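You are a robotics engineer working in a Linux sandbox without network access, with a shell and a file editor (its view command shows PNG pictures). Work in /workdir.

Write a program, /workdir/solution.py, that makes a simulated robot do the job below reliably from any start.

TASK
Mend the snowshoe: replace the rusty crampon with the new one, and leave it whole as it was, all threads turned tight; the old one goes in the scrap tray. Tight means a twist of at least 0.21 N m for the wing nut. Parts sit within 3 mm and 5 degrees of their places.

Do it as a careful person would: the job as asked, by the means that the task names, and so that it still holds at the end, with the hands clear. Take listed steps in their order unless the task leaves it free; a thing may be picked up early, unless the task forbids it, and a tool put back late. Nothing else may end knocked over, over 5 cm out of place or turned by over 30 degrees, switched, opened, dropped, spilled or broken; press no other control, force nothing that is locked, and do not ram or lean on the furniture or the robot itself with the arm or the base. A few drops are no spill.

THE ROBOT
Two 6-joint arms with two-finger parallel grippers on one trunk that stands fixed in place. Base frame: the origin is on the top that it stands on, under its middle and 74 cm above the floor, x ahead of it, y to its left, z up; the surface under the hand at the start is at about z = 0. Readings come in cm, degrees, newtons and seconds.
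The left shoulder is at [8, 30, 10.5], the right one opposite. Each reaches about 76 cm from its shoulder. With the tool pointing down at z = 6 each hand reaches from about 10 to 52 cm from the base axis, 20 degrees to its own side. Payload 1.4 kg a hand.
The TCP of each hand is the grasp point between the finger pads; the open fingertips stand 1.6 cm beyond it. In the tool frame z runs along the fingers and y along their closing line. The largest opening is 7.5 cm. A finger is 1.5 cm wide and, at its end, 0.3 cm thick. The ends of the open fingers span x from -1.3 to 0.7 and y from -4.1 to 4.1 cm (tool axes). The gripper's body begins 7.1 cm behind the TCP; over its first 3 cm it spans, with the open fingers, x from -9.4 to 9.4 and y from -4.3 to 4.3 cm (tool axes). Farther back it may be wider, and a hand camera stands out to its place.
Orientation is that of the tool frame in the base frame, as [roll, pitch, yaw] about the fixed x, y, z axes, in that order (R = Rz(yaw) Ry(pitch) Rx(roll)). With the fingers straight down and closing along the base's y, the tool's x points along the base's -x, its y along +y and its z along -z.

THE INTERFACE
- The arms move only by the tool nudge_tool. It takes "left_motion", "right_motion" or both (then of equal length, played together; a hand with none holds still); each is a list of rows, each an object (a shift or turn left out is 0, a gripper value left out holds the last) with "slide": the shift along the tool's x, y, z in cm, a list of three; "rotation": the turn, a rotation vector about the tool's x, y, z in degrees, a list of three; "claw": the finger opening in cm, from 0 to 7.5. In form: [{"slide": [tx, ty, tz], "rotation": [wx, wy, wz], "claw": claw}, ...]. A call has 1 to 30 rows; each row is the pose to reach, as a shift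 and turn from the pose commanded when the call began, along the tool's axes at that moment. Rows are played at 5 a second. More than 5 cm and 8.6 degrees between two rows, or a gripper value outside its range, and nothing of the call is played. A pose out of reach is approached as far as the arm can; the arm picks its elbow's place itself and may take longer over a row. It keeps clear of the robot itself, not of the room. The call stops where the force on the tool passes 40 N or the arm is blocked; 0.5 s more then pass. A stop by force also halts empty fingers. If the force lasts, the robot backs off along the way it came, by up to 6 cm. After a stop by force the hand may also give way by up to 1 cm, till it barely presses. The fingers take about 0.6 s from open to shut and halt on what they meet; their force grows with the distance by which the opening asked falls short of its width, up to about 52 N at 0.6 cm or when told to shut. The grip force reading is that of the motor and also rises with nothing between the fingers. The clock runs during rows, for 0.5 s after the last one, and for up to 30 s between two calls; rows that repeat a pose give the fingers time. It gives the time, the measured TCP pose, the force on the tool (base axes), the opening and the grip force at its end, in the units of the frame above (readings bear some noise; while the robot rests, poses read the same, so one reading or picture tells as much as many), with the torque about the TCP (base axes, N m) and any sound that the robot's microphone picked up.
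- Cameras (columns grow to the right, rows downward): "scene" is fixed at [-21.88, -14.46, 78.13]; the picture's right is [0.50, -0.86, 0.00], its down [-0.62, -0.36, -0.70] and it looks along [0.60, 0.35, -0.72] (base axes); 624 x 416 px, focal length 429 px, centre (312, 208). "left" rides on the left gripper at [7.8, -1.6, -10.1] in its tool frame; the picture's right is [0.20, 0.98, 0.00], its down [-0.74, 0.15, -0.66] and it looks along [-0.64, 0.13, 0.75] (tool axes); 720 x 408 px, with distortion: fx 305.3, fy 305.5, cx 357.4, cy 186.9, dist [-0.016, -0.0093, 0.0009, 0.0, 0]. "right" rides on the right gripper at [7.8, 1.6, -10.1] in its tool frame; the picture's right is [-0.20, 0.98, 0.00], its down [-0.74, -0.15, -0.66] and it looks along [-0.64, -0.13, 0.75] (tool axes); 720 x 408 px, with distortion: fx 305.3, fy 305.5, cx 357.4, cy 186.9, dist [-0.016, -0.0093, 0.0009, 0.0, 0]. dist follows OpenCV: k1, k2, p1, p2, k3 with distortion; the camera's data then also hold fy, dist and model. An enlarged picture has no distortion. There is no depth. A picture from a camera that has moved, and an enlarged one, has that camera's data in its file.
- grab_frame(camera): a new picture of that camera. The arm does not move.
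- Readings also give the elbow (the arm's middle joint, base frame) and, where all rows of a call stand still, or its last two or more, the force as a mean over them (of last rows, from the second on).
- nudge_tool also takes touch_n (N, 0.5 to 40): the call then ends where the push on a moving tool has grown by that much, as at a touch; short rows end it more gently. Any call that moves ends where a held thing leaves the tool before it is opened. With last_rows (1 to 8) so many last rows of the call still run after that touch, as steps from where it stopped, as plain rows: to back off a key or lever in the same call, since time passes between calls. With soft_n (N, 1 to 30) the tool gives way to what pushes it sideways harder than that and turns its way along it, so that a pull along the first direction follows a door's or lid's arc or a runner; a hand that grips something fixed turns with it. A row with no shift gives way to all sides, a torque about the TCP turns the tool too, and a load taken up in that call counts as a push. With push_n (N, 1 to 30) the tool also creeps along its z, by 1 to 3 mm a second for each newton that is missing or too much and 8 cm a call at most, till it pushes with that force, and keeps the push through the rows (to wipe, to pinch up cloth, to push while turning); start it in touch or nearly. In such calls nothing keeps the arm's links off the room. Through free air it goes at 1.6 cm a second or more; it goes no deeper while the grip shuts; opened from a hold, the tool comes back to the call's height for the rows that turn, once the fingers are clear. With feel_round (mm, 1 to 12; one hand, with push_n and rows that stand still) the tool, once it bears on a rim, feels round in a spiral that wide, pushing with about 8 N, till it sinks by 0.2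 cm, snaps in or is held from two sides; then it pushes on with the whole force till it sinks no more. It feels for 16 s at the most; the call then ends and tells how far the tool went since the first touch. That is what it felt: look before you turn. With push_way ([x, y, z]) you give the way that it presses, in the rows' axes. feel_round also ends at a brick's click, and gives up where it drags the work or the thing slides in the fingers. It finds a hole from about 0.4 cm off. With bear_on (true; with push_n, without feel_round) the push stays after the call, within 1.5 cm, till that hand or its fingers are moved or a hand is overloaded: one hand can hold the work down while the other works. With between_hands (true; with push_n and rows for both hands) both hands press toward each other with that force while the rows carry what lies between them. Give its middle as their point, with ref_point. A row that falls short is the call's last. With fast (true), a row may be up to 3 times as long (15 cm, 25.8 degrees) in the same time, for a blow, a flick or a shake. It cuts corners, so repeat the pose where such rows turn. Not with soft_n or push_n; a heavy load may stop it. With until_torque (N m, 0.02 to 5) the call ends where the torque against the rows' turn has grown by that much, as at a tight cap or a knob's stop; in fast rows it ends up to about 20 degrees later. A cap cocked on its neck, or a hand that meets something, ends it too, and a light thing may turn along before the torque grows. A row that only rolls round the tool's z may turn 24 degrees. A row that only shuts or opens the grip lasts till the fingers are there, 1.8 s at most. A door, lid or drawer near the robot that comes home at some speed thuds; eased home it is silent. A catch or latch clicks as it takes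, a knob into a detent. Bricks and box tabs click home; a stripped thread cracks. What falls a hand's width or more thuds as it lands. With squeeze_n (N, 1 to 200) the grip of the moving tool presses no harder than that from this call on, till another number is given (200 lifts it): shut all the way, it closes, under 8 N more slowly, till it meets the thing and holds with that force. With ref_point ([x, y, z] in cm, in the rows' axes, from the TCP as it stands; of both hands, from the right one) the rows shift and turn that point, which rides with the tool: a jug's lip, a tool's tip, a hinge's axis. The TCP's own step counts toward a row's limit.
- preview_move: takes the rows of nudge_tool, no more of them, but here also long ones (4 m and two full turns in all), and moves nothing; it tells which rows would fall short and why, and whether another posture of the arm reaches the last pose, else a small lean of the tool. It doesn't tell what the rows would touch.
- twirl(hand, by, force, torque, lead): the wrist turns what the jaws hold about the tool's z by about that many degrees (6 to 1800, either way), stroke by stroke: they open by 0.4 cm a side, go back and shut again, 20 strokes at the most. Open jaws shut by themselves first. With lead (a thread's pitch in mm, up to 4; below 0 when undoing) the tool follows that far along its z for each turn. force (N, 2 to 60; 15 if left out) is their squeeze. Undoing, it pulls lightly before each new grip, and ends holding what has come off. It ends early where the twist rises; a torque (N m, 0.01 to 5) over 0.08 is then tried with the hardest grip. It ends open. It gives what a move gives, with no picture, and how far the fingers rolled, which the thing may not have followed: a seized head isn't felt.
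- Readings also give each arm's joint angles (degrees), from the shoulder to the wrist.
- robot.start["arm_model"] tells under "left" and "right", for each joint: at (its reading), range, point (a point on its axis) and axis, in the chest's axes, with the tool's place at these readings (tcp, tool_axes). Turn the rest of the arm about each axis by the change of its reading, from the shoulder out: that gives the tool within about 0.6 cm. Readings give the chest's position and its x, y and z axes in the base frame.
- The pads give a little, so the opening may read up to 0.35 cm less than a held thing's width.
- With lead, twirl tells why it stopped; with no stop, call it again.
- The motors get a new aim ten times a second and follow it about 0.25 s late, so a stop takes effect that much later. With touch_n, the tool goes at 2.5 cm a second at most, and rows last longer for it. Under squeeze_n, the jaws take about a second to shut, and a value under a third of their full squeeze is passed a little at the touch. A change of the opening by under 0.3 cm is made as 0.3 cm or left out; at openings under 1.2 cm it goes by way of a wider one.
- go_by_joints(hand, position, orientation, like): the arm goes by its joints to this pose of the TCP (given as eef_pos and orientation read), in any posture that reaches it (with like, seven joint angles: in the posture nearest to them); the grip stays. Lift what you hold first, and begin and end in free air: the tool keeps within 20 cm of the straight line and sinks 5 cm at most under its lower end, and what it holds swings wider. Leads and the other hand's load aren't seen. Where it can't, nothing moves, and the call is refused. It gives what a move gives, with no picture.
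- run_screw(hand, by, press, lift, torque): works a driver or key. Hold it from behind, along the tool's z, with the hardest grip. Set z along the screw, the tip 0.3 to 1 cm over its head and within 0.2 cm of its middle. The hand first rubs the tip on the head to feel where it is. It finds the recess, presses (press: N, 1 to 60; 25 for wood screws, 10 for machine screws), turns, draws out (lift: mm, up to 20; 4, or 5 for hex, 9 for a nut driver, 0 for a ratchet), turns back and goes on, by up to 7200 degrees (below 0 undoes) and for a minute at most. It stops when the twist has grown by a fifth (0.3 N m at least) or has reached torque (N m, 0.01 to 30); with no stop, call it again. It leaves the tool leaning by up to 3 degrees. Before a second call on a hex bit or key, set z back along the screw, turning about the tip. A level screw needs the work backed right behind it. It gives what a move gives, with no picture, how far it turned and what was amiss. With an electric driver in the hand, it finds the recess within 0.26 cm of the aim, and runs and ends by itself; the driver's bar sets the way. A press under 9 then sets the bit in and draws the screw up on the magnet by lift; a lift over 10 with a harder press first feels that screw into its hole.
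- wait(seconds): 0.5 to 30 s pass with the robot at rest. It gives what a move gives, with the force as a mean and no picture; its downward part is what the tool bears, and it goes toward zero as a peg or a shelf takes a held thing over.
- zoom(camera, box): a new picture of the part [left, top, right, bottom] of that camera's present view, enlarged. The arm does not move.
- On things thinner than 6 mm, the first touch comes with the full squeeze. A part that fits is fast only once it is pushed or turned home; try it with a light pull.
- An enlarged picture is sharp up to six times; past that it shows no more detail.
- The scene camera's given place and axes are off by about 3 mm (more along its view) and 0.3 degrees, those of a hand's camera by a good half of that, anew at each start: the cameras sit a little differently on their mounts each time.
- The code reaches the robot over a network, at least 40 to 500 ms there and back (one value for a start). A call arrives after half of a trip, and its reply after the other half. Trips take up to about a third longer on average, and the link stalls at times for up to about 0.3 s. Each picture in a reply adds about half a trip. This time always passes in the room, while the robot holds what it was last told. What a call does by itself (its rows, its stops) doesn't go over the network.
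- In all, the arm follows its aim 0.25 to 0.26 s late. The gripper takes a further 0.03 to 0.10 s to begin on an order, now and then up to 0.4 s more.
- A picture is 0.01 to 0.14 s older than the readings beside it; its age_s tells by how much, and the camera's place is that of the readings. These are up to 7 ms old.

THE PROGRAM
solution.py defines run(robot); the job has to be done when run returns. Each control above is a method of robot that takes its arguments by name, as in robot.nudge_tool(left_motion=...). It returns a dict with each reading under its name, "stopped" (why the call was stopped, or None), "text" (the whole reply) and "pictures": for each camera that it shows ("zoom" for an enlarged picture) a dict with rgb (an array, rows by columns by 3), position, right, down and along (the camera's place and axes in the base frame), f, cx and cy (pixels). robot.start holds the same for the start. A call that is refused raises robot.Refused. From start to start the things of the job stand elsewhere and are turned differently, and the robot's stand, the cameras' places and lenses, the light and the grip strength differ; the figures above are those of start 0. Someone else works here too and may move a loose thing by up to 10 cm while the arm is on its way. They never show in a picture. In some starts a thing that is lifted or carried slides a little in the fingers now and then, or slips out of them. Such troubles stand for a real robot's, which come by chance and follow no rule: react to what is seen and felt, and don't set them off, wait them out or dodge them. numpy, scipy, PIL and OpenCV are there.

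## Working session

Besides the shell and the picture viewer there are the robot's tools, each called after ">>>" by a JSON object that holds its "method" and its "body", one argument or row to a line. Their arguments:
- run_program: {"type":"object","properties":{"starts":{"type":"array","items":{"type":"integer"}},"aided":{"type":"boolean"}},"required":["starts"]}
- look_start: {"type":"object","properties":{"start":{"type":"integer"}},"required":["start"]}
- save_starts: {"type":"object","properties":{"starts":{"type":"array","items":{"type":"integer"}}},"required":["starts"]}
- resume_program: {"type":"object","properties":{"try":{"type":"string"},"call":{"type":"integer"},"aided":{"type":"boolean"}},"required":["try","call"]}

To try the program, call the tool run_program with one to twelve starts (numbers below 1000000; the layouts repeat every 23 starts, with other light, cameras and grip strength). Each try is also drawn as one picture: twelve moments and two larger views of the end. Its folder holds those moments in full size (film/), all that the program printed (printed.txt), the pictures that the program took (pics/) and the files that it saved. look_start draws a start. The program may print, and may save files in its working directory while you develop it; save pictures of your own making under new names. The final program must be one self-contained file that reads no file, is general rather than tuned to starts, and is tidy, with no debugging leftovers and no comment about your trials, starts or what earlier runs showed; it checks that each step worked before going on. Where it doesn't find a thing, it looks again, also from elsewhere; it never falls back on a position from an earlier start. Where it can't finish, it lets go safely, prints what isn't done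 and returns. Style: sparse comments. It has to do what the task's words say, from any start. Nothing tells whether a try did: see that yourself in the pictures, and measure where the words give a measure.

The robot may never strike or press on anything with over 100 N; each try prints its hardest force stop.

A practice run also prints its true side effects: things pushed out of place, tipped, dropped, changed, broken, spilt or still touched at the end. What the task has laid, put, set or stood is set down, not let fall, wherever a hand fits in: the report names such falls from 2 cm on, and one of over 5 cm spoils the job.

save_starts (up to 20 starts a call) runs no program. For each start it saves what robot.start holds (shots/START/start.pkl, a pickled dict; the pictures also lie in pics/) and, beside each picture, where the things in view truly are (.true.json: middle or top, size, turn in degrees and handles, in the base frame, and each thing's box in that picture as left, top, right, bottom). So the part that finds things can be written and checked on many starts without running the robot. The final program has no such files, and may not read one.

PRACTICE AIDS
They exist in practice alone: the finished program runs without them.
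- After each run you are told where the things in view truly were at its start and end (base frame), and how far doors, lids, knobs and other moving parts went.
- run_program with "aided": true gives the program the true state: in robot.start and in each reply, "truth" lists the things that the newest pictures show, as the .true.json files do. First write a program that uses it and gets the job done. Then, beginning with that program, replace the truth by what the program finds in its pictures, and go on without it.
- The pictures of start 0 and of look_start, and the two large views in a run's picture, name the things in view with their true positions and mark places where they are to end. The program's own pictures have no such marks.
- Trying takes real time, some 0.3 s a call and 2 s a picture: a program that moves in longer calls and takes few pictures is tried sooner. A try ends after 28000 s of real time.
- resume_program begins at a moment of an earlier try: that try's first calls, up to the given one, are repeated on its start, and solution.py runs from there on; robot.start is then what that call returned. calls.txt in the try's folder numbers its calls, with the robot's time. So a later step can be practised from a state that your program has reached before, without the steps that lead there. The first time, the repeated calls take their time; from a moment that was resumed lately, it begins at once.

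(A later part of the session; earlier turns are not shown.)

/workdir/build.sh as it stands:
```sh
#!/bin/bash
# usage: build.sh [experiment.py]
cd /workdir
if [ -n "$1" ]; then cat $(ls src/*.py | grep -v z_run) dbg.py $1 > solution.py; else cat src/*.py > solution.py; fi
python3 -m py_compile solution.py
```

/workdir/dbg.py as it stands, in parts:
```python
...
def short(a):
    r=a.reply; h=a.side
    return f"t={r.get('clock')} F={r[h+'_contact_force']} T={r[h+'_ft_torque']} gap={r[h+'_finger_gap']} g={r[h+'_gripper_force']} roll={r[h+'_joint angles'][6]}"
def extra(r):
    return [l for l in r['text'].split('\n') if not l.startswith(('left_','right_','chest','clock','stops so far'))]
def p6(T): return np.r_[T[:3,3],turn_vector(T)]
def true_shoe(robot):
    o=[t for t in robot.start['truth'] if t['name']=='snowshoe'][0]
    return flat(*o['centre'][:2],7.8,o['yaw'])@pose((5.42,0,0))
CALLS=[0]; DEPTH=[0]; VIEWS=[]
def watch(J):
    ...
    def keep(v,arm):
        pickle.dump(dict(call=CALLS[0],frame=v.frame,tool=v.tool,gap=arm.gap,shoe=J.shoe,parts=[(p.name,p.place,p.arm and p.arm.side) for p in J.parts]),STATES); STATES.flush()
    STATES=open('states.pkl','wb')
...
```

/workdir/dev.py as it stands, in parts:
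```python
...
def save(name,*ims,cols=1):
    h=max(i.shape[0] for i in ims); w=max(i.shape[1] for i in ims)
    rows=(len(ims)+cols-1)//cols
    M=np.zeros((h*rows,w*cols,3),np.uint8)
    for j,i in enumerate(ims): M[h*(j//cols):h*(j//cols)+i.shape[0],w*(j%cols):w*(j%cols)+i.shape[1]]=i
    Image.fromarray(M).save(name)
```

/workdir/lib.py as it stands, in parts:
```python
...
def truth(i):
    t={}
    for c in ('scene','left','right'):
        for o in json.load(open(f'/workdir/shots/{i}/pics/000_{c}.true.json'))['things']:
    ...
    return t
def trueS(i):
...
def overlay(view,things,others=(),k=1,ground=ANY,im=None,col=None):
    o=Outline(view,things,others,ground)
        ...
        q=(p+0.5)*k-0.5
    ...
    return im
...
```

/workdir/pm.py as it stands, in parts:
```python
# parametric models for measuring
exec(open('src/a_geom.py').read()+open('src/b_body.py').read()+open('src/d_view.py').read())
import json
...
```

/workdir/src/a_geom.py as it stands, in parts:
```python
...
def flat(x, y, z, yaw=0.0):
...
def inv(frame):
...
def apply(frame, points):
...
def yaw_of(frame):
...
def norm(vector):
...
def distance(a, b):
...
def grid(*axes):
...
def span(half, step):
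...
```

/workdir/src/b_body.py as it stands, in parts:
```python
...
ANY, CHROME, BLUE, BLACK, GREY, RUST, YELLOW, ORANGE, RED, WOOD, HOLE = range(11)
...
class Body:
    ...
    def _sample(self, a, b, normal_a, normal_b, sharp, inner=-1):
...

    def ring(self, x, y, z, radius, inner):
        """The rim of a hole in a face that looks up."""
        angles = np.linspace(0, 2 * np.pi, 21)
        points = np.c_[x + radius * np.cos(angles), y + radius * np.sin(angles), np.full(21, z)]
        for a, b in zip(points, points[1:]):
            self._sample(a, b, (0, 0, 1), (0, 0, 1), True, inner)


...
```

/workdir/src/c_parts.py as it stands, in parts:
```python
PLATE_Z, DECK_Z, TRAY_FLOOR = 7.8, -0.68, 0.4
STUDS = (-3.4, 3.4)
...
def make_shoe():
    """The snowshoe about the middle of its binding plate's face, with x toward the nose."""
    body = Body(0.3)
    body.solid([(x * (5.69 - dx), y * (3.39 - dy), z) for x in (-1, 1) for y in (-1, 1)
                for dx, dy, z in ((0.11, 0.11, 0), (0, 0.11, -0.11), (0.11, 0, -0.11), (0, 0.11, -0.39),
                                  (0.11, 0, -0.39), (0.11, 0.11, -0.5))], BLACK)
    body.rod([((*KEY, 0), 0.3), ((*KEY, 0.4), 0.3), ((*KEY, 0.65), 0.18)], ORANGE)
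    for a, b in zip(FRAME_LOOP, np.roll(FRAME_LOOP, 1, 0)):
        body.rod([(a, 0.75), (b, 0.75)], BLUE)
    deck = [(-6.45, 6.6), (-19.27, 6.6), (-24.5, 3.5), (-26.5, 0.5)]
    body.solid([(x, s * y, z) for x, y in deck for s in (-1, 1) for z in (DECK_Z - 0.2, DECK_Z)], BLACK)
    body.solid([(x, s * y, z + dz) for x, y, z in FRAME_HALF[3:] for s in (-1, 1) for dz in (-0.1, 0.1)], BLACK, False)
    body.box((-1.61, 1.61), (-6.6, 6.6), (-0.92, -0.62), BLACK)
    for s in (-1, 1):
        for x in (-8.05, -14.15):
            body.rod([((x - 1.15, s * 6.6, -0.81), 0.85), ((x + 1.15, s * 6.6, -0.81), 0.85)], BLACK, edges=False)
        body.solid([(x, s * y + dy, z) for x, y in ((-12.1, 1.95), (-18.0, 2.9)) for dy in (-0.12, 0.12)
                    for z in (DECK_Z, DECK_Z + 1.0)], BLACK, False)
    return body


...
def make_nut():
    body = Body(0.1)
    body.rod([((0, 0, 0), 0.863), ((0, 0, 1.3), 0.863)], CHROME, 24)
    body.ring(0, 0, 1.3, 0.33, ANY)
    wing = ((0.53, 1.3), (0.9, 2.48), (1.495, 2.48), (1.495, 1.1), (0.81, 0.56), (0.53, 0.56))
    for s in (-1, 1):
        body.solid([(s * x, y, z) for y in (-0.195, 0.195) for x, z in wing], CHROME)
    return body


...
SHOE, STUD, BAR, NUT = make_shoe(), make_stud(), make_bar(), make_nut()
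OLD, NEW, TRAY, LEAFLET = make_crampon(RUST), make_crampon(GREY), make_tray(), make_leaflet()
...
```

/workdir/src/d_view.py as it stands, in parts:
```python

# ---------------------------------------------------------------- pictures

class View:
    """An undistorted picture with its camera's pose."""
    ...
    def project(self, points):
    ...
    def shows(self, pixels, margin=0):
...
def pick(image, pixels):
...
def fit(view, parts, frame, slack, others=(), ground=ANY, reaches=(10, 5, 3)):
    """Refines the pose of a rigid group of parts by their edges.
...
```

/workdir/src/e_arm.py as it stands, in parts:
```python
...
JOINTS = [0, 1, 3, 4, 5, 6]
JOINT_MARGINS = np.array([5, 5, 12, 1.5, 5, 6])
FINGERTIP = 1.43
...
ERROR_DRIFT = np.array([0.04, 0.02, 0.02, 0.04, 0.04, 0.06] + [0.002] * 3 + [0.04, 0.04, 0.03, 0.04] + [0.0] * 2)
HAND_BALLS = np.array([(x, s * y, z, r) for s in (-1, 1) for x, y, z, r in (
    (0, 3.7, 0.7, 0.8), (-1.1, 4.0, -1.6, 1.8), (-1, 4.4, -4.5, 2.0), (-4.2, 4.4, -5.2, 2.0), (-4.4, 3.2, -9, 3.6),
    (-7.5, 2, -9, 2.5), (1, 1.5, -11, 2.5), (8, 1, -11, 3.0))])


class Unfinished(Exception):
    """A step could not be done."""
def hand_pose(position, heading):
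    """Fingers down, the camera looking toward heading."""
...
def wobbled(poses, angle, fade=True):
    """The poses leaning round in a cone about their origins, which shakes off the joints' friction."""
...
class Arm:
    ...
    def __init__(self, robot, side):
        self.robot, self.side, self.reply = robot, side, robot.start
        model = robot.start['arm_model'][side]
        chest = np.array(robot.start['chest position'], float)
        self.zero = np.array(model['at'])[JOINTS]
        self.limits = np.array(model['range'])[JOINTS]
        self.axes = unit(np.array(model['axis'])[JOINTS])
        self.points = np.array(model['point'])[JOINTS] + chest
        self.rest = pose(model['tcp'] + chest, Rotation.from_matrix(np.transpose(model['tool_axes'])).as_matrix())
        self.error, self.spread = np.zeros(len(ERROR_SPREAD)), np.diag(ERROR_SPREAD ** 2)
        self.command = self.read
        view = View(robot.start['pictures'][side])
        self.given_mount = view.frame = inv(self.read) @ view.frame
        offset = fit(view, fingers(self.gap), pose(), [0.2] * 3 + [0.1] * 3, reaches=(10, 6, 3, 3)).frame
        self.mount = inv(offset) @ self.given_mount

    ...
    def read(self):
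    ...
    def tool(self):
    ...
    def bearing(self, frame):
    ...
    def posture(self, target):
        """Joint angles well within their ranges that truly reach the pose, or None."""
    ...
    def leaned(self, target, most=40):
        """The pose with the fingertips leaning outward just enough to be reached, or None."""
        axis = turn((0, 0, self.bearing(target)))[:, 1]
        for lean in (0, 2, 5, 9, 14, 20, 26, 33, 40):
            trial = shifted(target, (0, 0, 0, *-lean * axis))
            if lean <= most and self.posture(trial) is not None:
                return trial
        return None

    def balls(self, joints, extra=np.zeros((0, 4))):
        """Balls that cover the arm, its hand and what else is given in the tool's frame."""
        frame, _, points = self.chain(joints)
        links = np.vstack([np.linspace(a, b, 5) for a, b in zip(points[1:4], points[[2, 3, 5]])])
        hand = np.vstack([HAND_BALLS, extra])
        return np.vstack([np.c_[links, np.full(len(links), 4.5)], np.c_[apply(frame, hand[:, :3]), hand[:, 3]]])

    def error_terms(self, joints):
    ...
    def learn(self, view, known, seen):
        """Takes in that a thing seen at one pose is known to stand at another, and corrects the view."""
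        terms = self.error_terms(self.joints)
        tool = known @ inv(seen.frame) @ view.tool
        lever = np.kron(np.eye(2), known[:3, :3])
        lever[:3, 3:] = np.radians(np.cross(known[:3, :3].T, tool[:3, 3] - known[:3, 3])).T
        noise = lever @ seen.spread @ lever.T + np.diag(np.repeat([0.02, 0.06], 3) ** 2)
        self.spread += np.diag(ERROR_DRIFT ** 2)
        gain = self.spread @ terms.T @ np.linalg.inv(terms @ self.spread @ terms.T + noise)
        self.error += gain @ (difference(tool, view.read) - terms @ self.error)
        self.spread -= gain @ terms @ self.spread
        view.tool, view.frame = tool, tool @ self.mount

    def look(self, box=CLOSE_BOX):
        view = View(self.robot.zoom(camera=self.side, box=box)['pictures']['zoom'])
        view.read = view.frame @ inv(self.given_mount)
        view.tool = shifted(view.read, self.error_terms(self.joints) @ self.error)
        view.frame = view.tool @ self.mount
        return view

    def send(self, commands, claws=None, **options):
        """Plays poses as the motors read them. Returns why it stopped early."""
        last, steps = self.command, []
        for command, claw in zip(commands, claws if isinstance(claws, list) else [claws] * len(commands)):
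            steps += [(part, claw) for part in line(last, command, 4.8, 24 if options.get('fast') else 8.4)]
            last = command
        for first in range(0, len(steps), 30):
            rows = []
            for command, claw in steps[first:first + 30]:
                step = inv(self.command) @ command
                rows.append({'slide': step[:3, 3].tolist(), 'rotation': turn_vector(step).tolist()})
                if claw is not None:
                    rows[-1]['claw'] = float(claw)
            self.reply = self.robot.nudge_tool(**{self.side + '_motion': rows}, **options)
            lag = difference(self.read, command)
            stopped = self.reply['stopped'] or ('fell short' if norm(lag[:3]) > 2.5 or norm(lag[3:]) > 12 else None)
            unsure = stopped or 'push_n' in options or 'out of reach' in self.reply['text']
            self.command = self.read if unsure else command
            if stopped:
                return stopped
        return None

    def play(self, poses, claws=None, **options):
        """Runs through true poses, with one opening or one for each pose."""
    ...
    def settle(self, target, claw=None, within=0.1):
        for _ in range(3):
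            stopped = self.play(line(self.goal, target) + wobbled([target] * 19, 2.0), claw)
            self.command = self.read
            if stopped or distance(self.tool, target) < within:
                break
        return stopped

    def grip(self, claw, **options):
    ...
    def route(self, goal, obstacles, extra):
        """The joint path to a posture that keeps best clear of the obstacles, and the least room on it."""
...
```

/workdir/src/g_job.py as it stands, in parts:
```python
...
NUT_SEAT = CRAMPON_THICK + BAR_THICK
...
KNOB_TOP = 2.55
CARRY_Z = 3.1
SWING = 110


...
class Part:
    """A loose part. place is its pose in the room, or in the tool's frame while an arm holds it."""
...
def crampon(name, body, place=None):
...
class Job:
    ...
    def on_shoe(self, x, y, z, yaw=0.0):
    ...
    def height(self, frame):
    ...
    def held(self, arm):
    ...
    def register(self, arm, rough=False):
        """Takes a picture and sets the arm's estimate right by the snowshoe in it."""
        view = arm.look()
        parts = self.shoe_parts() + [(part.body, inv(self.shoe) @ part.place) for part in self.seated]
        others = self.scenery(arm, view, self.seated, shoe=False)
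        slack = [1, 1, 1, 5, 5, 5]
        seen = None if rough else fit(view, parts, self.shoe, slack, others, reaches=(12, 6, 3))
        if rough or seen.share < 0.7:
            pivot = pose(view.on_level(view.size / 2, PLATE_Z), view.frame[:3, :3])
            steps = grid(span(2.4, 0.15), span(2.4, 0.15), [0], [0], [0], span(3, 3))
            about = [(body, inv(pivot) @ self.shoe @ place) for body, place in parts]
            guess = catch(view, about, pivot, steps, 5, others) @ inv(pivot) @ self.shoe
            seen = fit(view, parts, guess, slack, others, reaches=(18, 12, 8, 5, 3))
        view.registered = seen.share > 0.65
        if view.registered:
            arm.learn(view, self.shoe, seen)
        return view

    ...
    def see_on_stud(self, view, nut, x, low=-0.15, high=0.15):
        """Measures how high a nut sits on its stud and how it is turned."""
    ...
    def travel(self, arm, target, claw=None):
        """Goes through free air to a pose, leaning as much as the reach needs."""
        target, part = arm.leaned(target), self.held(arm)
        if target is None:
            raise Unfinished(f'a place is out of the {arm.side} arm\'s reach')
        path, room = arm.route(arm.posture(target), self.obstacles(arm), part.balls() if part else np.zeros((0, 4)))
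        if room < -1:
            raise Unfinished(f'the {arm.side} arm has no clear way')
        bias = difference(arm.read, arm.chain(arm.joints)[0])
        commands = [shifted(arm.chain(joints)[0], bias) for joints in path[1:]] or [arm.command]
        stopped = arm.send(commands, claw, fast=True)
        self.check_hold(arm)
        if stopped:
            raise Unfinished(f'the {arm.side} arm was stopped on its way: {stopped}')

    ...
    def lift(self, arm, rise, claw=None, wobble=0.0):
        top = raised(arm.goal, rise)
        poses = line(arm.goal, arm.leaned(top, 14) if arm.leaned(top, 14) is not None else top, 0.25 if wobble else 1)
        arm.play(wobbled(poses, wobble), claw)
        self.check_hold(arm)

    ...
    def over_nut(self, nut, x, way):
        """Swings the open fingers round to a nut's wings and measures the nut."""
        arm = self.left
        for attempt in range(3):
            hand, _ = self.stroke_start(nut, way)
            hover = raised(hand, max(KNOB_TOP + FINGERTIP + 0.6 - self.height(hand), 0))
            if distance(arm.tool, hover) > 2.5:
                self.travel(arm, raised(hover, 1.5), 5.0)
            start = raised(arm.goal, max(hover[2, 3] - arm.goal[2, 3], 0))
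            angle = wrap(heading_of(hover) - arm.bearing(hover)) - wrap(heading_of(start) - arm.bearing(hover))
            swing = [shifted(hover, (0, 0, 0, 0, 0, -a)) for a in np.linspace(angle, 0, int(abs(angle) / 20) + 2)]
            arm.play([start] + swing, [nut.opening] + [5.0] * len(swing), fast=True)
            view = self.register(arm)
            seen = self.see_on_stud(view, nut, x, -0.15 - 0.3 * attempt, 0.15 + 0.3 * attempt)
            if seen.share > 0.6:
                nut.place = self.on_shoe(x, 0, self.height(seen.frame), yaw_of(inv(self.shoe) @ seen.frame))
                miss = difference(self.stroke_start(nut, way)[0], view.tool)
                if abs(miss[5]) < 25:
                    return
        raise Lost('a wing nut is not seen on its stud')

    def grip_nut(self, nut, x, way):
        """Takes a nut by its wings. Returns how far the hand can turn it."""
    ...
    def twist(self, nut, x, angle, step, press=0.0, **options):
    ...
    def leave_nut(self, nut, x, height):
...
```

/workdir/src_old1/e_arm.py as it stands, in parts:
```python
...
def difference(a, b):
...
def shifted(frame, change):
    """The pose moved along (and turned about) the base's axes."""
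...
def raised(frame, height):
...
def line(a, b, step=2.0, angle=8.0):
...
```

```bash
cd /workdir; cat > ed.py <<'E'
def sub(f,*pairs):
    s=open('/workdir/'+f).read()
    for a,b in zip(pairs[::2],pairs[1::2]):
        assert s.count(a)==1,(f,s.count(a),a)
        s=s.replace(a,b)
    open('/workdir/'+f,'w').write(s)
def between(f,a,b,new):
    s=open('/workdir/'+f).read()
    assert s.count(a)==1,(f,s.count(a),a)
    i=s.index(a); j=s.index(b,i+len(a)) if b else len(s)
    open('/workdir/'+f,'w').write(s[:i]+new+s[j:])
E
python3 - <<'E'
from ed import *
sub('src/b_body.py','''    def ring(self, x, y, z, radius, inner):
        """The rim of a hole in a face that looks up."""
        angles = np.linspace(0, 2 * np.pi, 21)
        points = np.c_[x + radius * np.cos(angles), y + radius * np.sin(angles), np.full(21, z)]
        for a, b in zip(points, points[1:]):
            self._sample(a, b, (0, 0, 1), (0, 0, 1), True, inner)
''','''    def seam(self, points, inner=-1):
        """A line on a face that looks up."""
        points = np.array(points, float)
        for a, b in zip(points, points[1:]):
            self._sample(a, b, (0, 0, 1), (0, 0, 1), True, inner)

    def ring(self, x, y, z, radius):
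        angles = np.linspace(0, 2 * np.pi, 21)
        self.seam(np.c_[x + radius * np.cos(angles), y + radius * np.sin(angles), np.full(21, z)], ANY)
''')
s=open('src/c_parts.py').read().replace(", ANY)\n    return body",")\n    return body").replace("0.33, ANY)","0.33)"); open('src/c_parts.py','w').write(s)
sub('src/c_parts.py',"deck = [(-6.45, 6.6), (-19.27, 6.6), (-24.5, 3.5), (-26.5, 0.5)]","deck = [(-6.45, 6.6), (-19.27, 6.6), (-26.4, 0.3)]",
"BLACK, edges=False)\n","BLACK, edges=False)\n            body.ring(x + 0.1, s * 4.85, DECK_Z + 0.08, 0.34)\n        for xs in ((-9.3, -12.9), (-15.4, -19.0)):\n            body.seam([(x, s * 5.85, DECK_Z + 0.01) for x in xs])\n")
sub('src/e_arm.py',"JOINT_MARGINS = np.array([5, 5, 12, 1.5, 5, 6])","JOINT_MARGINS = np.array([5, 5, 12, 3.5, 5, 6])",
"view.frame = inv(self.read) @ view.frame" if False else "self.given_mount = view.frame = inv(self.read) @ view.frame","view.frame = inv(self.read) @ view.frame",
"self.mount = inv(offset) @ self.given_mount","self.mount = inv(offset) @ view.frame",
'''        view.read = view.frame @ inv(self.given_mount)
        view.tool = shifted(view.read, self.error_terms(self.joints) @ self.error)
        view.frame = view.tool @ self.mount
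        return view
''','''        view.tool, view.frame = self.tool, self.tool @ self.mount
        return view
''',
'''        self.spread += np.diag(ERROR_DRIFT ** 2)
        gain = self.spread @ terms.T @ np.linalg.inv(terms @ self.spread @ terms.T + noise)
        self.error += gain @ (difference(tool, view.read) - terms @ self.error)
        self.spread -= gain @ terms @ self.spread
        view.tool, view.frame = tool, tool @ self.mount
''','''        news = difference(tool, self.tool)
        self.spread += np.diag(ERROR_DRIFT ** 2)
        self.spread[9:13, 9:13] += np.diag(np.square([*news[:3], news[5]]))
        gain = self.spread @ terms.T @ np.linalg.inv(terms @ self.spread @ terms.T + noise)
        self.error += gain @ news
        self.spread -= gain @ terms @ self.spread
        view.tool, view.frame = self.tool, self.tool @ self.mount
''',
'''HAND_BALLS = np.array([(x, s * y, z, r) for s in (-1, 1) for x, y, z, r in (
    (0, 3.7, 0.7, 0.8), (-1.1, 4.0, -1.6, 1.8), (-1, 4.4, -4.5, 2.0), (-4.2, 4.4, -5.2, 2.0), (-4.4, 3.2, -9, 3.6),
    (-7.5, 2, -9, 2.5), (1, 1.5, -11, 2.5), (8, 1, -11, 3.0))])
''','''FINGER_BALLS = np.array([(0, 0.1, 0.75, 0.7), (-1.1, 0.4, -1.4, 1.7), (-1, 0.9, -4.5, 2.0), (-4.2, 0.9, -5.2, 2.0)])
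HAND_BALLS = np.array([(x, s * y, z, r) for s in (-1, 1) for x, y, z, r in (
    (-4.4, 3.2, -9, 3.6), (-7.5, 2, -9, 2.5), (1, 1.5, -11, 2.5), (8, 1, -11, 3.0))])
''',
"        hand = np.vstack([HAND_BALLS, extra])\n","        finger = FINGER_BALLS + (0, self.gap / 2, 0, 0)\n        hand = np.vstack([HAND_BALLS, finger, finger * (1, -1, 1, 1), extra])\n",
'''            stopped = self.reply['stopped'] or ('fell short' if norm(lag[:3]) > 2.5 or norm(lag[3:]) > 12 else None)
            unsure = stopped or 'push_n' in options or 'out of reach' in self.reply['text']
            self.command = self.read if unsure else command
''','''            short = 'out of reach' in self.reply['text'] or norm(lag[:3]) > 2.5 or norm(lag[3:]) > 15
            stopped = self.reply['stopped'] or ('it fell short' if short else None)
            self.command = self.read if stopped else command
''',
'''        """The pose with the fingertips leaning outward just enough to be reached, or None."""
''','''        """The pose with the fingertips leaning outward just enough to be reached."""
''',
'''                return trial
        return None
''','''                return trial
        return target
''',
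'''        for _ in range(3):
            stopped = self.play(line''','''        target = self.leaned(target, 14)
        for _ in range(3):
            stopped = self.play(line''')
sub('src/g_job.py','''        slack = [1, 1, 1, 5, 5, 5]
        seen = None if rough else fit(view, parts, self.shoe, slack, others, reaches=(12, 6, 3))
        if rough or seen.share < 0.7:''','''        seen = None if rough else fit(view, parts, self.shoe, [0.3, 0.3, 0.3, 1, 1, 1], others, reaches=(12, 6, 3))
        if rough or seen.share < 0.7:''',
"seen = fit(view, parts, guess, slack, others, reaches=(18, 12, 8, 5, 3))","seen = fit(view, parts, guess, [1, 1, 1, 4, 4, 4], others, reaches=(18, 12, 8, 5, 3))",
'''        target, part = arm.leaned(target), self.held(arm)
        if target is None:
            raise Unfinished(f'a place is out of the {arm.side} arm\\'s reach')
        path, room = arm.route(arm.posture(target), self''','''        goal, part = arm.posture(arm.leaned(target)), self.held(arm)
        if goal is None:
            raise Unfinished(f'a place is out of reach of the {arm.side} arm')
        path, room = arm.route(goal, self''',
'''        top = raised(arm.goal, rise)
        poses = line(arm.goal, arm.leaned(top, 14) if arm.leaned(top, 14) is not None else top, 0.25 if wobble else 1)
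        arm.play(wobbled(poses, wobble), claw)''','''        poses = [arm.leaned(step) for step in line(arm.goal, raised(arm.goal, rise), 0.25 if wobble else 1)]
        arm.play(wobbled(poses, wobble), claw)''',
'''            if distance(arm.tool, hover) > 2.5:
                self.travel(arm, raised(hover, 1.5), 5.0)
''','''            if distance(arm.tool, hover) > 2.5:
                self.travel(arm, levelled_hand(hover), 5.0)
''')
sub('src/g_job.py',"levelled_hand(hover)","raised(hover, CLEAR_Z - self.height(hover))","CARRY_Z = 3.1\n","CARRY_Z = 3.1\nCLEAR_Z = 6.0\n")
sub('dbg.py',"if not l.startswith(('left_','right_','chest','clock','stops so far'))","if not l.startswith(('left_','right_','chest','clock','stops so far','left joints','right joints','stopped in'))",
"dict(call=CALLS[0],","dict(call=CALLS[0],index=len(VIEWS)-1,")
E
cat > e11.py <<'E'
def run(robot):
    J=Job(robot); L=J.left; S=J.shoe=true_shoe(robot); watch(J)
    old=crampon('rusty crampon',OLD,S); bar=Part('clamp bar',BAR,1.58,3.4,1.0+FINGERTIP,(0,90,180,270),(9.2,2.1,2.25),J.on_shoe(0,0,.3))
    nuts=[Part('wing nut',NUT,3.0,3.9,2.75,(90,270),(3.0,1.73,2.48),J.on_shoe(x,0,NUT_SEAT)) for x in STUDS]
    J.parts=[old,bar,*nuts]; J.seated=[old,bar]
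    J.lift(L,2)
    az=L.bearing(S)
    for h in (0,70,-70):
        J.travel(L,hand_pose(apply(S,(0,0,7)),az+h),5); J.register(L,h==0)
    nut,x=nuts[0],STUDS[0]
    def steps(n,d):
        start=L.tool; axis=J.on_shoe(x,0,0)
        for k in range(1,n+1):
            L.play([axis@flat(0,0,0,k*d)@inv(axis)@start])
            s=J.see_on_stud(J.register(L),nut,x) if k%3==0 else None
            print('cmd',k*d,'tool',round(difference(L.tool,start)[5],1),'nut',s and round(yaw_of(inv(S)@s.frame),1),short(L),extra(L.reply) or '')
    J.grip_nut(nut,x,1); print(short(L)); steps(9,2); J.twist(nut,x,20,4); print('back',J.twist(nut,x,-60,4,until_torque=.15),short(L),round(yaw_of(inv(S)@L.tool@nut.place),1)); L.grip(0,squeeze_n=50); steps(21,-3)
    J.leave_nut(nut,x,.8); J.lift(L,2.4)
    nut,x=nuts[1],STUDS[1]
    J.grip_nut(nut,x,1); J.twist(nut,x,40,4)
    for tq,st in ((.1,8),(.25,4),(.25,8),(.4,2)):
        print('back',tq,st,J.twist(nut,x,-70,st,until_torque=tq),short(L),extra(L.reply))
        s=J.see_on_stud(J.register(L),nut,x); print('  nut',round(yaw_of(inv(S)@s.frame),1),round(yaw_of(inv(S)@L.tool@nut.place),1)); J.twist(nut,x,40,4)
    J.leave_nut(nut,x,.8); J.lift(L,2.4)
E
./build.sh e11.py
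```

```text
(no output)
```

>>> {"method": "run_program", "body": {
  "starts": [5,13],
  "aided": true
}}

```text
start 5: the program ran to its end; ended at 125 s after 78 calls; force stops 0; side effects: none; picture: runs/015_start5/film.png
truly, at the start (base frame, cm): crampon middle [27.9, -9.1, 1.1], turned -45.0 degrees; clamp bar middle [33.5, 20.0, 9.3], turned -90.0 degrees; wing nut middle [33.5, 23.4, 9.9], turned -90.0 degrees; wing nut middle [33.5, 16.6, 9.9], turned -90.0 degrees; rusty crampon middle [33.5, 20.0, 8.9], turned -90.0 degrees; scrap top [30.1, 62.6, 0.4], turned -106.0 degrees; snowshoe middle [33.5, 25.4, 6.0], turned -90.0 degrees; leaflet middle [58.6, 30.8, 13.3], turned -80.0 degrees; scrap tray middle [30.1, 62.6, 1.6], turned -106.0 degrees
truly, at the end (base frame, cm): crampon middle [27.9, -9.1, 1.1], turned -45.0 degrees; clamp bar middle [33.5, 21.3, 9.4], turned -89.0 degrees; wing nut middle [33.5, 24.7, 9.9], turned -100.0 degrees; wing nut middle [33.5, 17.9, 10.0], turned -84.0 degrees; rusty crampon middle [33.5, 21.3, 9.0], turned -89.0 degrees; scrap top [30.1, 62.6, 0.4], turned -106.0 degrees; snowshoe middle [33.5, 26.7, 6.1], turned -89.0 degrees; leaflet middle [58.6, 30.8, 13.3], turned -80.0 degrees
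 nut -7.5 t=46.0 F=[-3.6, -0.2, 0.1] T=[0.24, 0.04, 0.39] gap=2.88 g=45.7 roll=4.9 
cmd -21 tool -17.2 nut None t=47.6 F=[-3.5, 0.6, 0.2] T=[0.27, -0.01, 0.45] gap=2.88 g=46.3 roll=2.3 
cmd -24 tool -20.1 nut None t=48.7 F=[2.4, -0.3, 0.3] T=[0.15, 0.12, 0.46] gap=2.88 g=46.2 roll=-0.2 
cmd -27 tool -22.3 nut -12.2 t=49.8 F=[-4.2, 0.6, -0.6] T=[0.19, -0.08, 0.53] gap=2.88 g=46.1 roll=-2.4 
cmd -30 tool -25.7 nut None t=51.5 F=[-1.4, 1.2, 0.3] T=[0.21, -0.12, 0.56] gap=2.88 g=46.5 roll=-5.4 
cmd -33 tool -29.3 nut None t=52.5 F=[-1.5, 0.5, -0.4] T=[0.2, -0.08, 0.42] gap=2.88 g=46.3 roll=-8.6 
cmd -36 tool -32.6 nut -13.7 t=53.6 F=[1.1, 0.9, 2.7] T=[-0.1, 0.01, 0.4] gap=2.88 g=45.6 roll=-11.5 
cmd -39 tool -36.6 nut None t=55.4 F=[-2.2, 1.3, 0.4] T=[0.02, -0.05, 0.3] gap=2.85 g=44.6 roll=-15.0 
cmd -42 tool -40.1 nut None t=56.4 F=[2.6, -1.6, 2.4] T=[0.17, -0.09, 0.18] gap=2.82 g=43.0 roll=-18.3 
cmd -45 tool -45.5 nut -11.6 t=57.8 F=[2.4, -1.8, 1.1] T=[0.16, -0.24, -0.02] gap=0.9 g=41.1 roll=-21.7 
cmd -48 tool -47.6 nut None t=61.0 F=[-2.8, -1.7, 0.7] T=[0.19, -0.27, -0.04] gap=0.9 g=42.7 roll=-24.2 
cmd -51 tool -50.0 nut None t=62.8 F=[-3.0, -0.7, 0.3] T=[0.15, -0.23, 0.0] gap=0.9 g=42.9 roll=-26.6 
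cmd -54 tool -53.5 nut -12.1 t=64.4 F=[-3.3, -0.1, -0.1] T=[0.12, -0.19, -0.02] gap=0.86 g=43.8 roll=-29.5 
cmd -57 tool -57.1 nut None t=67.7 F=[-2.0, -2.8, 0.1] T=[0.23, -0.26, -0.09] gap=0.83 g=44.9 roll=-33.1 
cmd -60 tool -59.4 nut None t=68.7 F=[4.2, -5.1, 3.1] T=[0.3, -0.21, -0.01] gap=0.83 g=45.3 roll=-35.5 
cmd -63 tool -62.8 nut -43.7 t=69.7 F=[-0.2, -1.9, 3.5] T=[0.17, -0.26, -0.09] gap=0.8 g=45.2 roll=-38.7 
back 0.1 8 stopped in row 6 (left hand): the torque grew by the amount asked; the commanded pose is now the measured one t=87.0 F=[1.7, -0.2, 0.4] T=[-0.07, 0.04, -0.08] gap=2.91 g=25.6 roll=29.3 []
  nut 7.4 8.5
back 0.25 4 stopped in row 15 (left hand): the torque grew by the amount asked; the commanded pose is now the measured one t=96.3 F=[2.2, -1.5, 1.0] T=[0.19, -0.03, -0.04] gap=2.91 g=26.3 roll=19.3 []
  nut -0.2 -2.1
back 0.25 8 stopped in row 6 (left hand): the torque grew by the amount asked; the commanded pose is now the measured one t=102.5 F=[1.6, -1.2, -0.3] T=[0.0, 0.01, -0.06] gap=2.91 g=26.1 roll=18.5 []
  nut -0.9 -3.7
back 0.4 2 stopped in row 4 (left hand): the held thing left the tool; the commanded pose is now the measured one t=117.6 F=[-2.5, -0.2, 0.6] T=[0.19, -0.19, -0.04] gap=0.9 g=28.3 roll=-5.1 []
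  nut 4.3 -31.2

start 13: the program ran to its end; ended at 105 s after 78 calls; force stops 0; side effects: none; picture: runs/015_start13/film.png
truly, at the start (base frame, cm): crampon middle [14.9, -0.4, 1.1], turned 72.0 degrees; clamp bar middle [30.7, 18.7, 9.3], turned -135.0 degrees; wing nut middle [33.2, 21.2, 9.9], turned -135.0 degrees; wing nut middle [28.3, 16.3, 9.9], turned -135.0 degrees; rusty crampon middle [30.8, 18.7, 8.9], turned -135.0 degrees; scrap top [59.0, 46.0, 0.4], turned -123.0 degrees; snowshoe middle [34.6, 22.5, 6.0], turned -135.0 degrees; scrap tray middle [59.0, 46.0, 1.6], turned -123.0 degrees; leaflet middle [46.6, -3.2, 13.3], turned -121.0 degrees; long tube middle [71.1, -46.4, 8.3], turned 45.0 degrees; leaflet middle [73.3, -16.7, 13.3], turned 45.0 degrees
truly, at the end (base frame, cm): crampon middle [14.9, -0.4, 1.1], turned 72.0 degrees; clamp bar middle [31.9, 19.8, 9.4], turned -134.0 degrees; wing nut middle [34.2, 22.3, 10.0], turned -144.0 degrees; wing nut middle [29.5, 17.4, 10.0], turned -125.0 degrees; rusty crampon middle [31.9, 19.8, 9.0], turned -134.0 degrees; scrap top [59.0, 46.0, 0.4], turned -123.0 degrees; snowshoe middle [35.6, 23.6, 6.1], turned -134.0 degrees; leaflet middle [46.6, -3.2, 13.3], turned -121.0 degrees; long tube middle [71.1, -46.4, 8.3], turned 45.0 degrees; leaflet middle [73.3, -16.7, 13.3], turned 45.0 degrees; scrap tray middle [59.0, 46.0, 1.6], turned -123.0 degrees
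3.4, -0.1, 1.3] T=[-0.03, -0.09, 0.38] gap=2.88 g=49.4 roll=-32.8 
cmd -21 tool -17.6 nut None t=41.9 F=[5.5, -1.5, 3.4] T=[-0.13, 0.12, 0.42] gap=2.88 g=48.8 roll=-35.6 
cmd -24 tool -20.2 nut None t=42.8 F=[5.5, 0.0, 2.7] T=[-0.15, 0.08, 0.43] gap=2.88 g=49.0 roll=-38.0 
cmd -27 tool -22.9 nut -11.2 t=43.7 F=[2.3, -0.2, 1.1] T=[0.07, -0.21, 0.46] gap=2.88 g=48.9 roll=-40.5 
cmd -30 tool -25.8 nut None t=44.9 F=[3.4, -1.5, 1.0] T=[0.08, -0.17, 0.53] gap=2.88 g=49.0 roll=-43.3 
cmd -33 tool -29.9 nut None t=45.7 F=[1.9, 0.8, -0.3] T=[-0.06, -0.01, 0.44] gap=2.88 g=49.4 roll=-46.8 
cmd -36 tool -33.0 nut -12.8 t=46.5 F=[2.5, -2.2, 1.2] T=[0.02, -0.15, 0.32] gap=2.86 g=48.7 roll=-49.6 
cmd -39 tool -36.5 nut None t=47.7 F=[1.8, -0.9, 0.7] T=[0.04, -0.04, 0.18] gap=2.86 g=47.5 roll=-52.9 
cmd -42 tool -40.2 nut None t=48.6 F=[2.4, -1.5, 2.5] T=[0.07, -0.21, 0.14] gap=2.83 g=46.3 roll=-56.4 
cmd -45 tool -45.6 nut -10.1 t=50.1 F=[-0.2, 0.6, 0.0] T=[-0.02, -0.39, -0.09] gap=0.87 g=49.8 roll=-60.2 
cmd -48 tool -47.4 nut None t=52.7 F=[-6.9, -1.3, 0.4] T=[0.13, -0.5, 0.08] gap=0.87 g=50.4 roll=-62.5 
cmd -51 tool -50.4 nut None t=53.6 F=[-2.1, -3.0, 1.3] T=[0.11, -0.49, 0.06] gap=0.87 g=49.9 roll=-65.4 
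cmd -54 tool -52.6 nut -24.0 t=54.4 F=[0.0, -2.4, 1.7] T=[0.05, -0.45, 0.04] gap=0.87 g=50.4 roll=-67.9 
cmd -57 tool -56.8 nut None t=56.8 F=[-2.0, -2.7, 1.4] T=[0.07, -0.49, -0.03] gap=0.84 g=50.2 roll=-72.2 
cmd -60 tool -59.9 nut None t=57.8 F=[1.2, -3.3, 2.2] T=[-0.07, -0.37, -0.04] gap=0.81 g=49.9 roll=-75.7 
cmd -63 tool -63.2 nut -46.5 t=58.7 F=[1.6, -2.9, 3.3] T=[-0.08, -0.29, -0.1] gap=0.78 g=50.5 roll=-78.6 
back 0.1 8 stopped in row 6 (left hand): the torque grew by the amount asked; the commanded pose is now the measured one t=72.8 F=[1.3, 0.4, -0.4] T=[-0.07, 0.13, -0.02] gap=2.91 g=27.4 roll=-9.7 []
  nut 6.1 8.4
back 0.25 4 stopped in row 15 (left hand): the torque grew by the amount asked; the commanded pose is now the measured one t=80.6 F=[0.2, -0.2, -0.4] T=[-0.12, 0.14, -0.02] gap=2.91 g=26.9 roll=-19.6 []
  nut -0.5 -3.3
back 0.25 8 stopped in row 8 (left hand): the torque grew by the amount asked; the commanded pose is now the measured one t=86.0 F=[-0.7, 0.5, -1.2] T=[-0.04, -0.07, -0.01] gap=2.91 g=26.7 roll=-20.9 []
  nut -1.6 -5.1
back 0.4 2 stopped in row 30 (left hand): the held thing left the tool; the commanded pose is now the measured one t=99.3 F=[-0.6, 0.3, 0.2] T=[0.06, -0.18, -0.07] gap=0.9 g=28.9 roll=-38.2 []
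  nut 7.0 -26.1
```

```bash
cd /workdir; for s in 5 13; do head -20 runs/015_start$s/printed.txt | sed 's/stopped in row/row/; s/(left hand): the torque grew.*one//' | cut -c1-130; done
```

```text
t=19.6 F=[-1.8, -0.8, -1.6] T=[0.07, 0.0, -0.05] gap=2.88 g=28.5 roll=11.9
cmd 2 tool 0.3 nut None t=20.6 F=[0.6, 0.4, 0.8] T=[-0.07, -0.05, -0.24] gap=2.88 g=28.9 roll=12.1 
cmd 4 tool 1.7 nut None t=21.6 F=[0.8, -0.4, 0.7] T=[-0.2, -0.05, -0.2] gap=2.88 g=28.5 roll=13.5 
cmd 6 tool 3.3 nut 3.3 t=22.6 F=[2.8, -1.0, 0.2] T=[-0.05, -0.03, -0.27] gap=2.88 g=28.3 roll=15.3 
cmd 8 tool 6.1 nut None t=24.3 F=[2.8, -1.0, 0.7] T=[0.01, -0.01, -0.18] gap=2.88 g=28.4 roll=17.6 
cmd 10 tool 8.4 nut None t=25.3 F=[0.8, -1.2, 0.4] T=[-0.08, -0.14, -0.22] gap=2.88 g=27.9 roll=19.6 
cmd 12 tool 10.5 nut 9.9 t=26.3 F=[3.7, -1.7, 2.7] T=[0.12, 0.0, -0.16] gap=2.88 g=28.7 roll=21.5 
cmd 14 tool 12.8 nut None t=27.9 F=[3.9, -2.0, 1.9] T=[0.12, 0.01, -0.15] gap=2.88 g=28.6 roll=23.6 
cmd 16 tool 14.6 nut None t=28.9 F=[2.9, -0.8, 2.2] T=[-0.04, 0.0, -0.1] gap=2.88 g=28.2 roll=25.2 
cmd 18 tool 16.8 nut 16.0 t=29.9 F=[2.0, -1.9, 1.6] T=[-0.13, -0.16, -0.05] gap=2.88 g=28.7 roll=27.1 
back row 9  t=37.6 F=[-0.3, 0.1, -0.5] T=[-0.11, 0.02, -0.06] gap=2.91 g=28.7 roll=18.0 6.9
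cmd -3 tool -1.0 nut None t=40.1 F=[0.4, 0.8, 1.5] T=[0.24, 0.14, 0.15] gap=2.88 g=45.7 roll=17.3 
cmd -6 tool -3.4 nut None t=41.1 F=[-0.9, 0.8, -0.8] T=[0.16, 0.07, 0.23] gap=2.88 g=46.6 roll=15.2 
cmd -9 tool -5.2 nut 2.0 t=42.2 F=[-0.1, -1.0, 0.1] T=[0.25, 0.04, 0.22] gap=2.88 g=45.7 roll=12.8 
cmd -12 tool -9.0 nut None t=43.8 F=[0.2, -0.8, 0.3] T=[0.24, 0.01, 0.32] gap=2.88 g=46.9 roll=9.5 
cmd -15 tool -11.5 nut None t=45.0 F=[1.6, -1.1, -0.2] T=[0.28, 0.05, 0.35] gap=2.88 g=46.3 roll=7.3 
cmd -18 tool -14.2 nut -7.5 t=46.0 F=[-3.6, -0.2, 0.1] T=[0.24, 0.04, 0.39] gap=2.88 g=45.7 roll=4.9 
cmd -21 tool -17.2 nut None t=47.6 F=[-3.5, 0.6, 0.2] T=[0.27, -0.01, 0.45] gap=2.88 g=46.3 roll=2.3 
cmd -24 tool -20.1 nut None t=48.7 F=[2.4, -0.3, 0.3] T=[0.15, 0.12, 0.46] gap=2.88 g=46.2 roll=-0.2 
cmd -27 tool -22.3 nut -12.2 t=49.8 F=[-4.2, 0.6, -0.6] T=[0.19, -0.08, 0.53] gap=2.88 g=46.1 roll=-2.4 
t=19.8 F=[1.7, -1.5, 2.5] T=[-0.01, -0.01, 0.04] gap=2.91 g=28.2 roll=-26.1
cmd 2 tool 0.3 nut None t=20.6 F=[-0.4, 0.1, 1.1] T=[-0.03, 0.0, -0.13] gap=2.91 g=27.5 roll=-25.9 
cmd 4 tool 1.5 nut None t=21.5 F=[-1.3, 1.0, 0.0] T=[-0.06, 0.1, -0.23] gap=2.91 g=27.7 roll=-24.8 
cmd 6 tool 3.2 nut 3.2 t=22.3 F=[-2.0, 0.6, 0.5] T=[-0.02, -0.02, -0.25] gap=2.91 g=27.3 roll=-23.1 
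cmd 8 tool 5.6 nut None t=23.4 F=[-0.6, 0.2, 0.3] T=[0.04, -0.02, -0.25] gap=2.91 g=27.2 roll=-21.0 
cmd 10 tool 7.8 nut None t=24.3 F=[-0.8, 0.7, -0.3] T=[-0.03, -0.02, -0.17] gap=2.91 g=27.5 roll=-19.1 
cmd 12 tool 9.9 nut 9.2 t=25.1 F=[0.7, 0.8, 1.4] T=[-0.04, 0.03, -0.15] gap=2.91 g=27.6 roll=-17.0 
cmd 14 tool 12.0 nut None t=26.3 F=[-2.1, 0.5, 0.4] T=[-0.17, 0.11, -0.12] gap=2.91 g=27.9 roll=-15.1 
cmd 16 tool 14.3 nut None t=27.1 F=[1.1, -1.0, 2.4] T=[0.04, -0.02, -0.14] gap=2.91 g=27.6 roll=-13.1 
cmd 18 tool 16.7 nut 15.7 t=28.0 F=[1.5, -0.8, 1.8] T=[0.06, -0.09, -0.13] gap=2.91 g=27.9 roll=-11.1 
back row 8  t=34.5 F=[-0.7, 0.9, -1.0] T=[-0.07, 0.07, 0.01] gap=2.91 g=28.1 roll=-19.1 8.0
cmd -3 tool -1.1 nut None t=36.3 F=[0.2, -0.1, 2.1] T=[0.02, -0.05, 0.19] gap=2.88 g=48.9 roll=-20.0 
cmd -6 tool -3.7 nut None t=37.1 F=[0.2, -0.6, 0.5] T=[0.13, -0.1, 0.24] gap=2.88 g=48.6 roll=-22.4 
cmd -9 tool -5.4 nut 2.6 t=38.0 F=[3.1, -1.3, 1.8] T=[0.09, -0.12, 0.27] gap=2.88 g=49.2 roll=-24.7 
cmd -12 tool -9.2 nut None t=39.1 F=[3.0, -0.2, 0.7] T=[-0.04, 0.04, 0.31] gap=2.88 g=49.2 roll=-28.0 
cmd -15 tool -11.8 nut None t=39.9 F=[3.3, -0.1, 3.1] T=[0.05, 0.03, 0.44] gap=2.88 g=49.1 roll=-30.4 
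cmd -18 tool -14.6 nut -5.7 t=40.8 F=[3.4, -0.1, 1.3] T=[-0.03, -0.09, 0.38] gap=2.88 g=49.4 roll=-32.8 
cmd -21 tool -17.6 nut None t=41.9 F=[5.5, -1.5, 3.4] T=[-0.13, 0.12, 0.42] gap=2.88 g=48.8 roll=-35.6 
cmd -24 tool -20.2 nut None t=42.8 F=[5.5, 0.0, 2.7] T=[-0.15, 0.08, 0.43] gap=2.88 g=49.0 roll=-38.0 
cmd -27 tool -22.9 nut -11.2 t=43.7 F=[2.3, -0.2, 1.1] T=[0.07, -0.21, 0.46] gap=2.88 g=48.9 roll=-40.5 
```

```bash
cd /workdir; cat > t8.py <<'E'
from lib import *
ims=[]
for i in range(23):
    s=start(i); v=View(s['pictures']['scene']); t=truth(i); S=trueS(i)
    def P(n): o=t[n][0]; return flat(*o['centre'][:2],0,o['yaw'])
    def m(T,pts): 
        px=v.project(apply(T,pts)); px=px[v.shows(px)]
        return np.median(pick(v.look,px[None])[0],0) if len(px) else np.zeros(3)
    lf=[o for o in t['leaflet'] if o['yaw']!=45][0]; Lf=flat(*lf['centre'][:2],0,lf['yaw'])
    face=np.array([(x,-9.65+13.45*k,26.5*k) for x in np.linspace(-19,19,12) for k in np.linspace(.1,.9,8)])
    print(i,round(v.f),'wood',m(np.eye(4),grid(np.arange(8,50,3),np.arange(-30,50,3),[0])),'cr',m(P('crampon'),grid(span(4,1),span(1.5,.5),[.3])),'tray',m(P('scrap tray'),grid(span(6,1),span(4,1),[1.5])),'blue',m(S,grid(np.arange(-18,6),[-6.6,6.6],[-.6])),'leaf',m(Lf,face))
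    ims.append(cv2.resize(overlay(v,[(LEAFLET,Lf)]),None,fx=.6,fy=.6,interpolation=cv2.INTER_AREA))
save('v/a.png',*ims,cols=5)
E
python3 t8.py
```

```text
0 429 wood [0.18 0.44 0.13] cr [0.01 0.13 0.18] tray [ 0.48  0.19 -0.2 ] blue [-0.6  -0.23  0.  ] leaf [0.05 0.2  0.2 ]
1 450 wood [0.14 0.37 0.09] cr [-0.03  0.08  0.22] tray [0.06 0.14 0.12] blue [-0.07 -0.04 -0.13] leaf [0.03 0.16 0.03]
2 519 wood [0.21 0.45 0.15] cr [0.03 0.11 0.11] tray [0.85 0.2  0.06] blue [-0.54 -0.25 -0.07] leaf [0.08 0.21 0.2 ]
3 572 wood [0.2  0.44 0.07] cr [0.06 0.14 0.25] tray [ 1.06  0.23 -0.1 ] blue [ 0.01  0.07 -0.28] leaf [0.07 0.19 0.1 ]
4 510 wood [0.15 0.38 0.23] cr [0.   0.04 0.42] tray [1.07 0.2  0.02] blue [-0.36 -0.2  -0.32] leaf [0.05 0.17 0.19]
5 572 wood [0.22 0.44 0.11] cr [0.04 0.1  0.14] tray [ 0.94  0.21 -0.01] blue [-0.36 -0.2  -0.18] leaf [0.09 0.2  0.16]
6 517 wood [0.1  0.21 0.08] cr [0.03 0.09 0.18] tray [ 0.38  0.17 -0.14] blue [-0.4  -0.16  0.02] leaf [0.08 0.19 0.21]
7 572 wood [0.13 0.38 0.12] cr [-0.03  0.06  0.11] tray [ 1.02  0.17 -0.04] blue [-0.47 -0.17  0.03] leaf [0.02 0.17 0.18]
8 507 wood [0.11 0.34 0.08] cr [-0.05  0.05  0.13] tray [0.81 0.12 0.02] blue [-0.53 -0.19  0.03] leaf [-0.    0.14  0.21]
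9 443 wood [0.17 0.36 0.04] cr [0.01 0.05 0.04] tray [ 1.16  0.17 -0.12] blue [-0.11 -0.09 -0.36] leaf [0.05 0.16 0.06]
10 572 wood [0.19 0.45 0.01] cr [0.04 0.13 0.01] tray [ 0.24  0.22 -0.06] blue [-0.59 -0.25 -0.38] leaf [0.08 0.24 0.11]
11 492 wood [0.18 0.39 0.07] cr [0.03 0.12 0.15] tray [ 0.9   0.2  -0.02] blue [-0.41 -0.19 -0.2 ] leaf [ 0.08  0.18 -0.11]
12 572 wood [0.18 0.4  0.1 ] cr [0.03 0.09 0.1 ] tray [ 1.05  0.19 -0.  ] blue [-0.27 -0.22  0.01] leaf [0.07 0.19 0.25]
13 436 wood [0.13 0.37 0.18] cr [-0.03  0.08  0.27] tray [ 0.06  0.13 -0.31] blue [-0.47 -0.22 -0.16] leaf [0.04 0.16 0.21]
14 572 wood [0.14 0.34 0.01] cr [-0.02  0.08  0.06] tray [ 0.92  0.17 -0.05] blue [-0.33 -0.11 -0.06] leaf [0.04 0.21 0.16]
15 572 wood [0.17 0.38 0.07] cr [-0.01  0.06  0.1 ] tray [ 0.09  0.12 -0.4 ] blue [-0.51 -0.23  0.03] leaf [0.05 0.16 0.05]
16 568 wood [0.15 0.39 0.21] cr [-0.    0.08  0.41] tray [1.08 0.21 0.01] blue [-0.47 -0.32 -0.32] leaf [0.04 0.19 0.17]
17 474 wood [0.1  0.22 0.  ] cr [-0.    0.08  0.16] tray [ 0.06  0.13 -0.28] blue [-0.54 -0.17  0.06] leaf [0.05 0.19 0.15]
18 572 wood [0.15 0.38 0.07] cr [ 0.04  0.14 -0.26] tray [0.9  0.16 0.02] blue [-0.63 -0.21  0.02] leaf [0.05 0.18 0.16]
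19 572 wood [0.09 0.23 0.11] cr [-0.01  0.12  0.08] tray [-0.01  0.09 -0.02] blue [-0.29 -0.19  0.14] leaf [0.02 0.17 0.23]
20 572 wood [0.15 0.4  0.08] cr [0.01 0.13 0.08] tray [0.05 0.17 0.18] blue [-0.5  -0.17  0.1 ] leaf [0.05 0.2  0.19]
21 572 wood [0.13 0.36 0.1 ] cr [-0.04  0.06  0.13] tray [ 1.    0.15 -0.02] blue [-0.5  -0.16  0.11] leaf [0.02 0.17 0.06]
22 562 wood [ 0.21  0.46 -0.  ] cr [ 0.03  0.12 -0.01] tray [ 0.92  0.23 -0.11] blue [-0.3  -0.11 -0.55] leaf [0.08 0.22 0.04]
```

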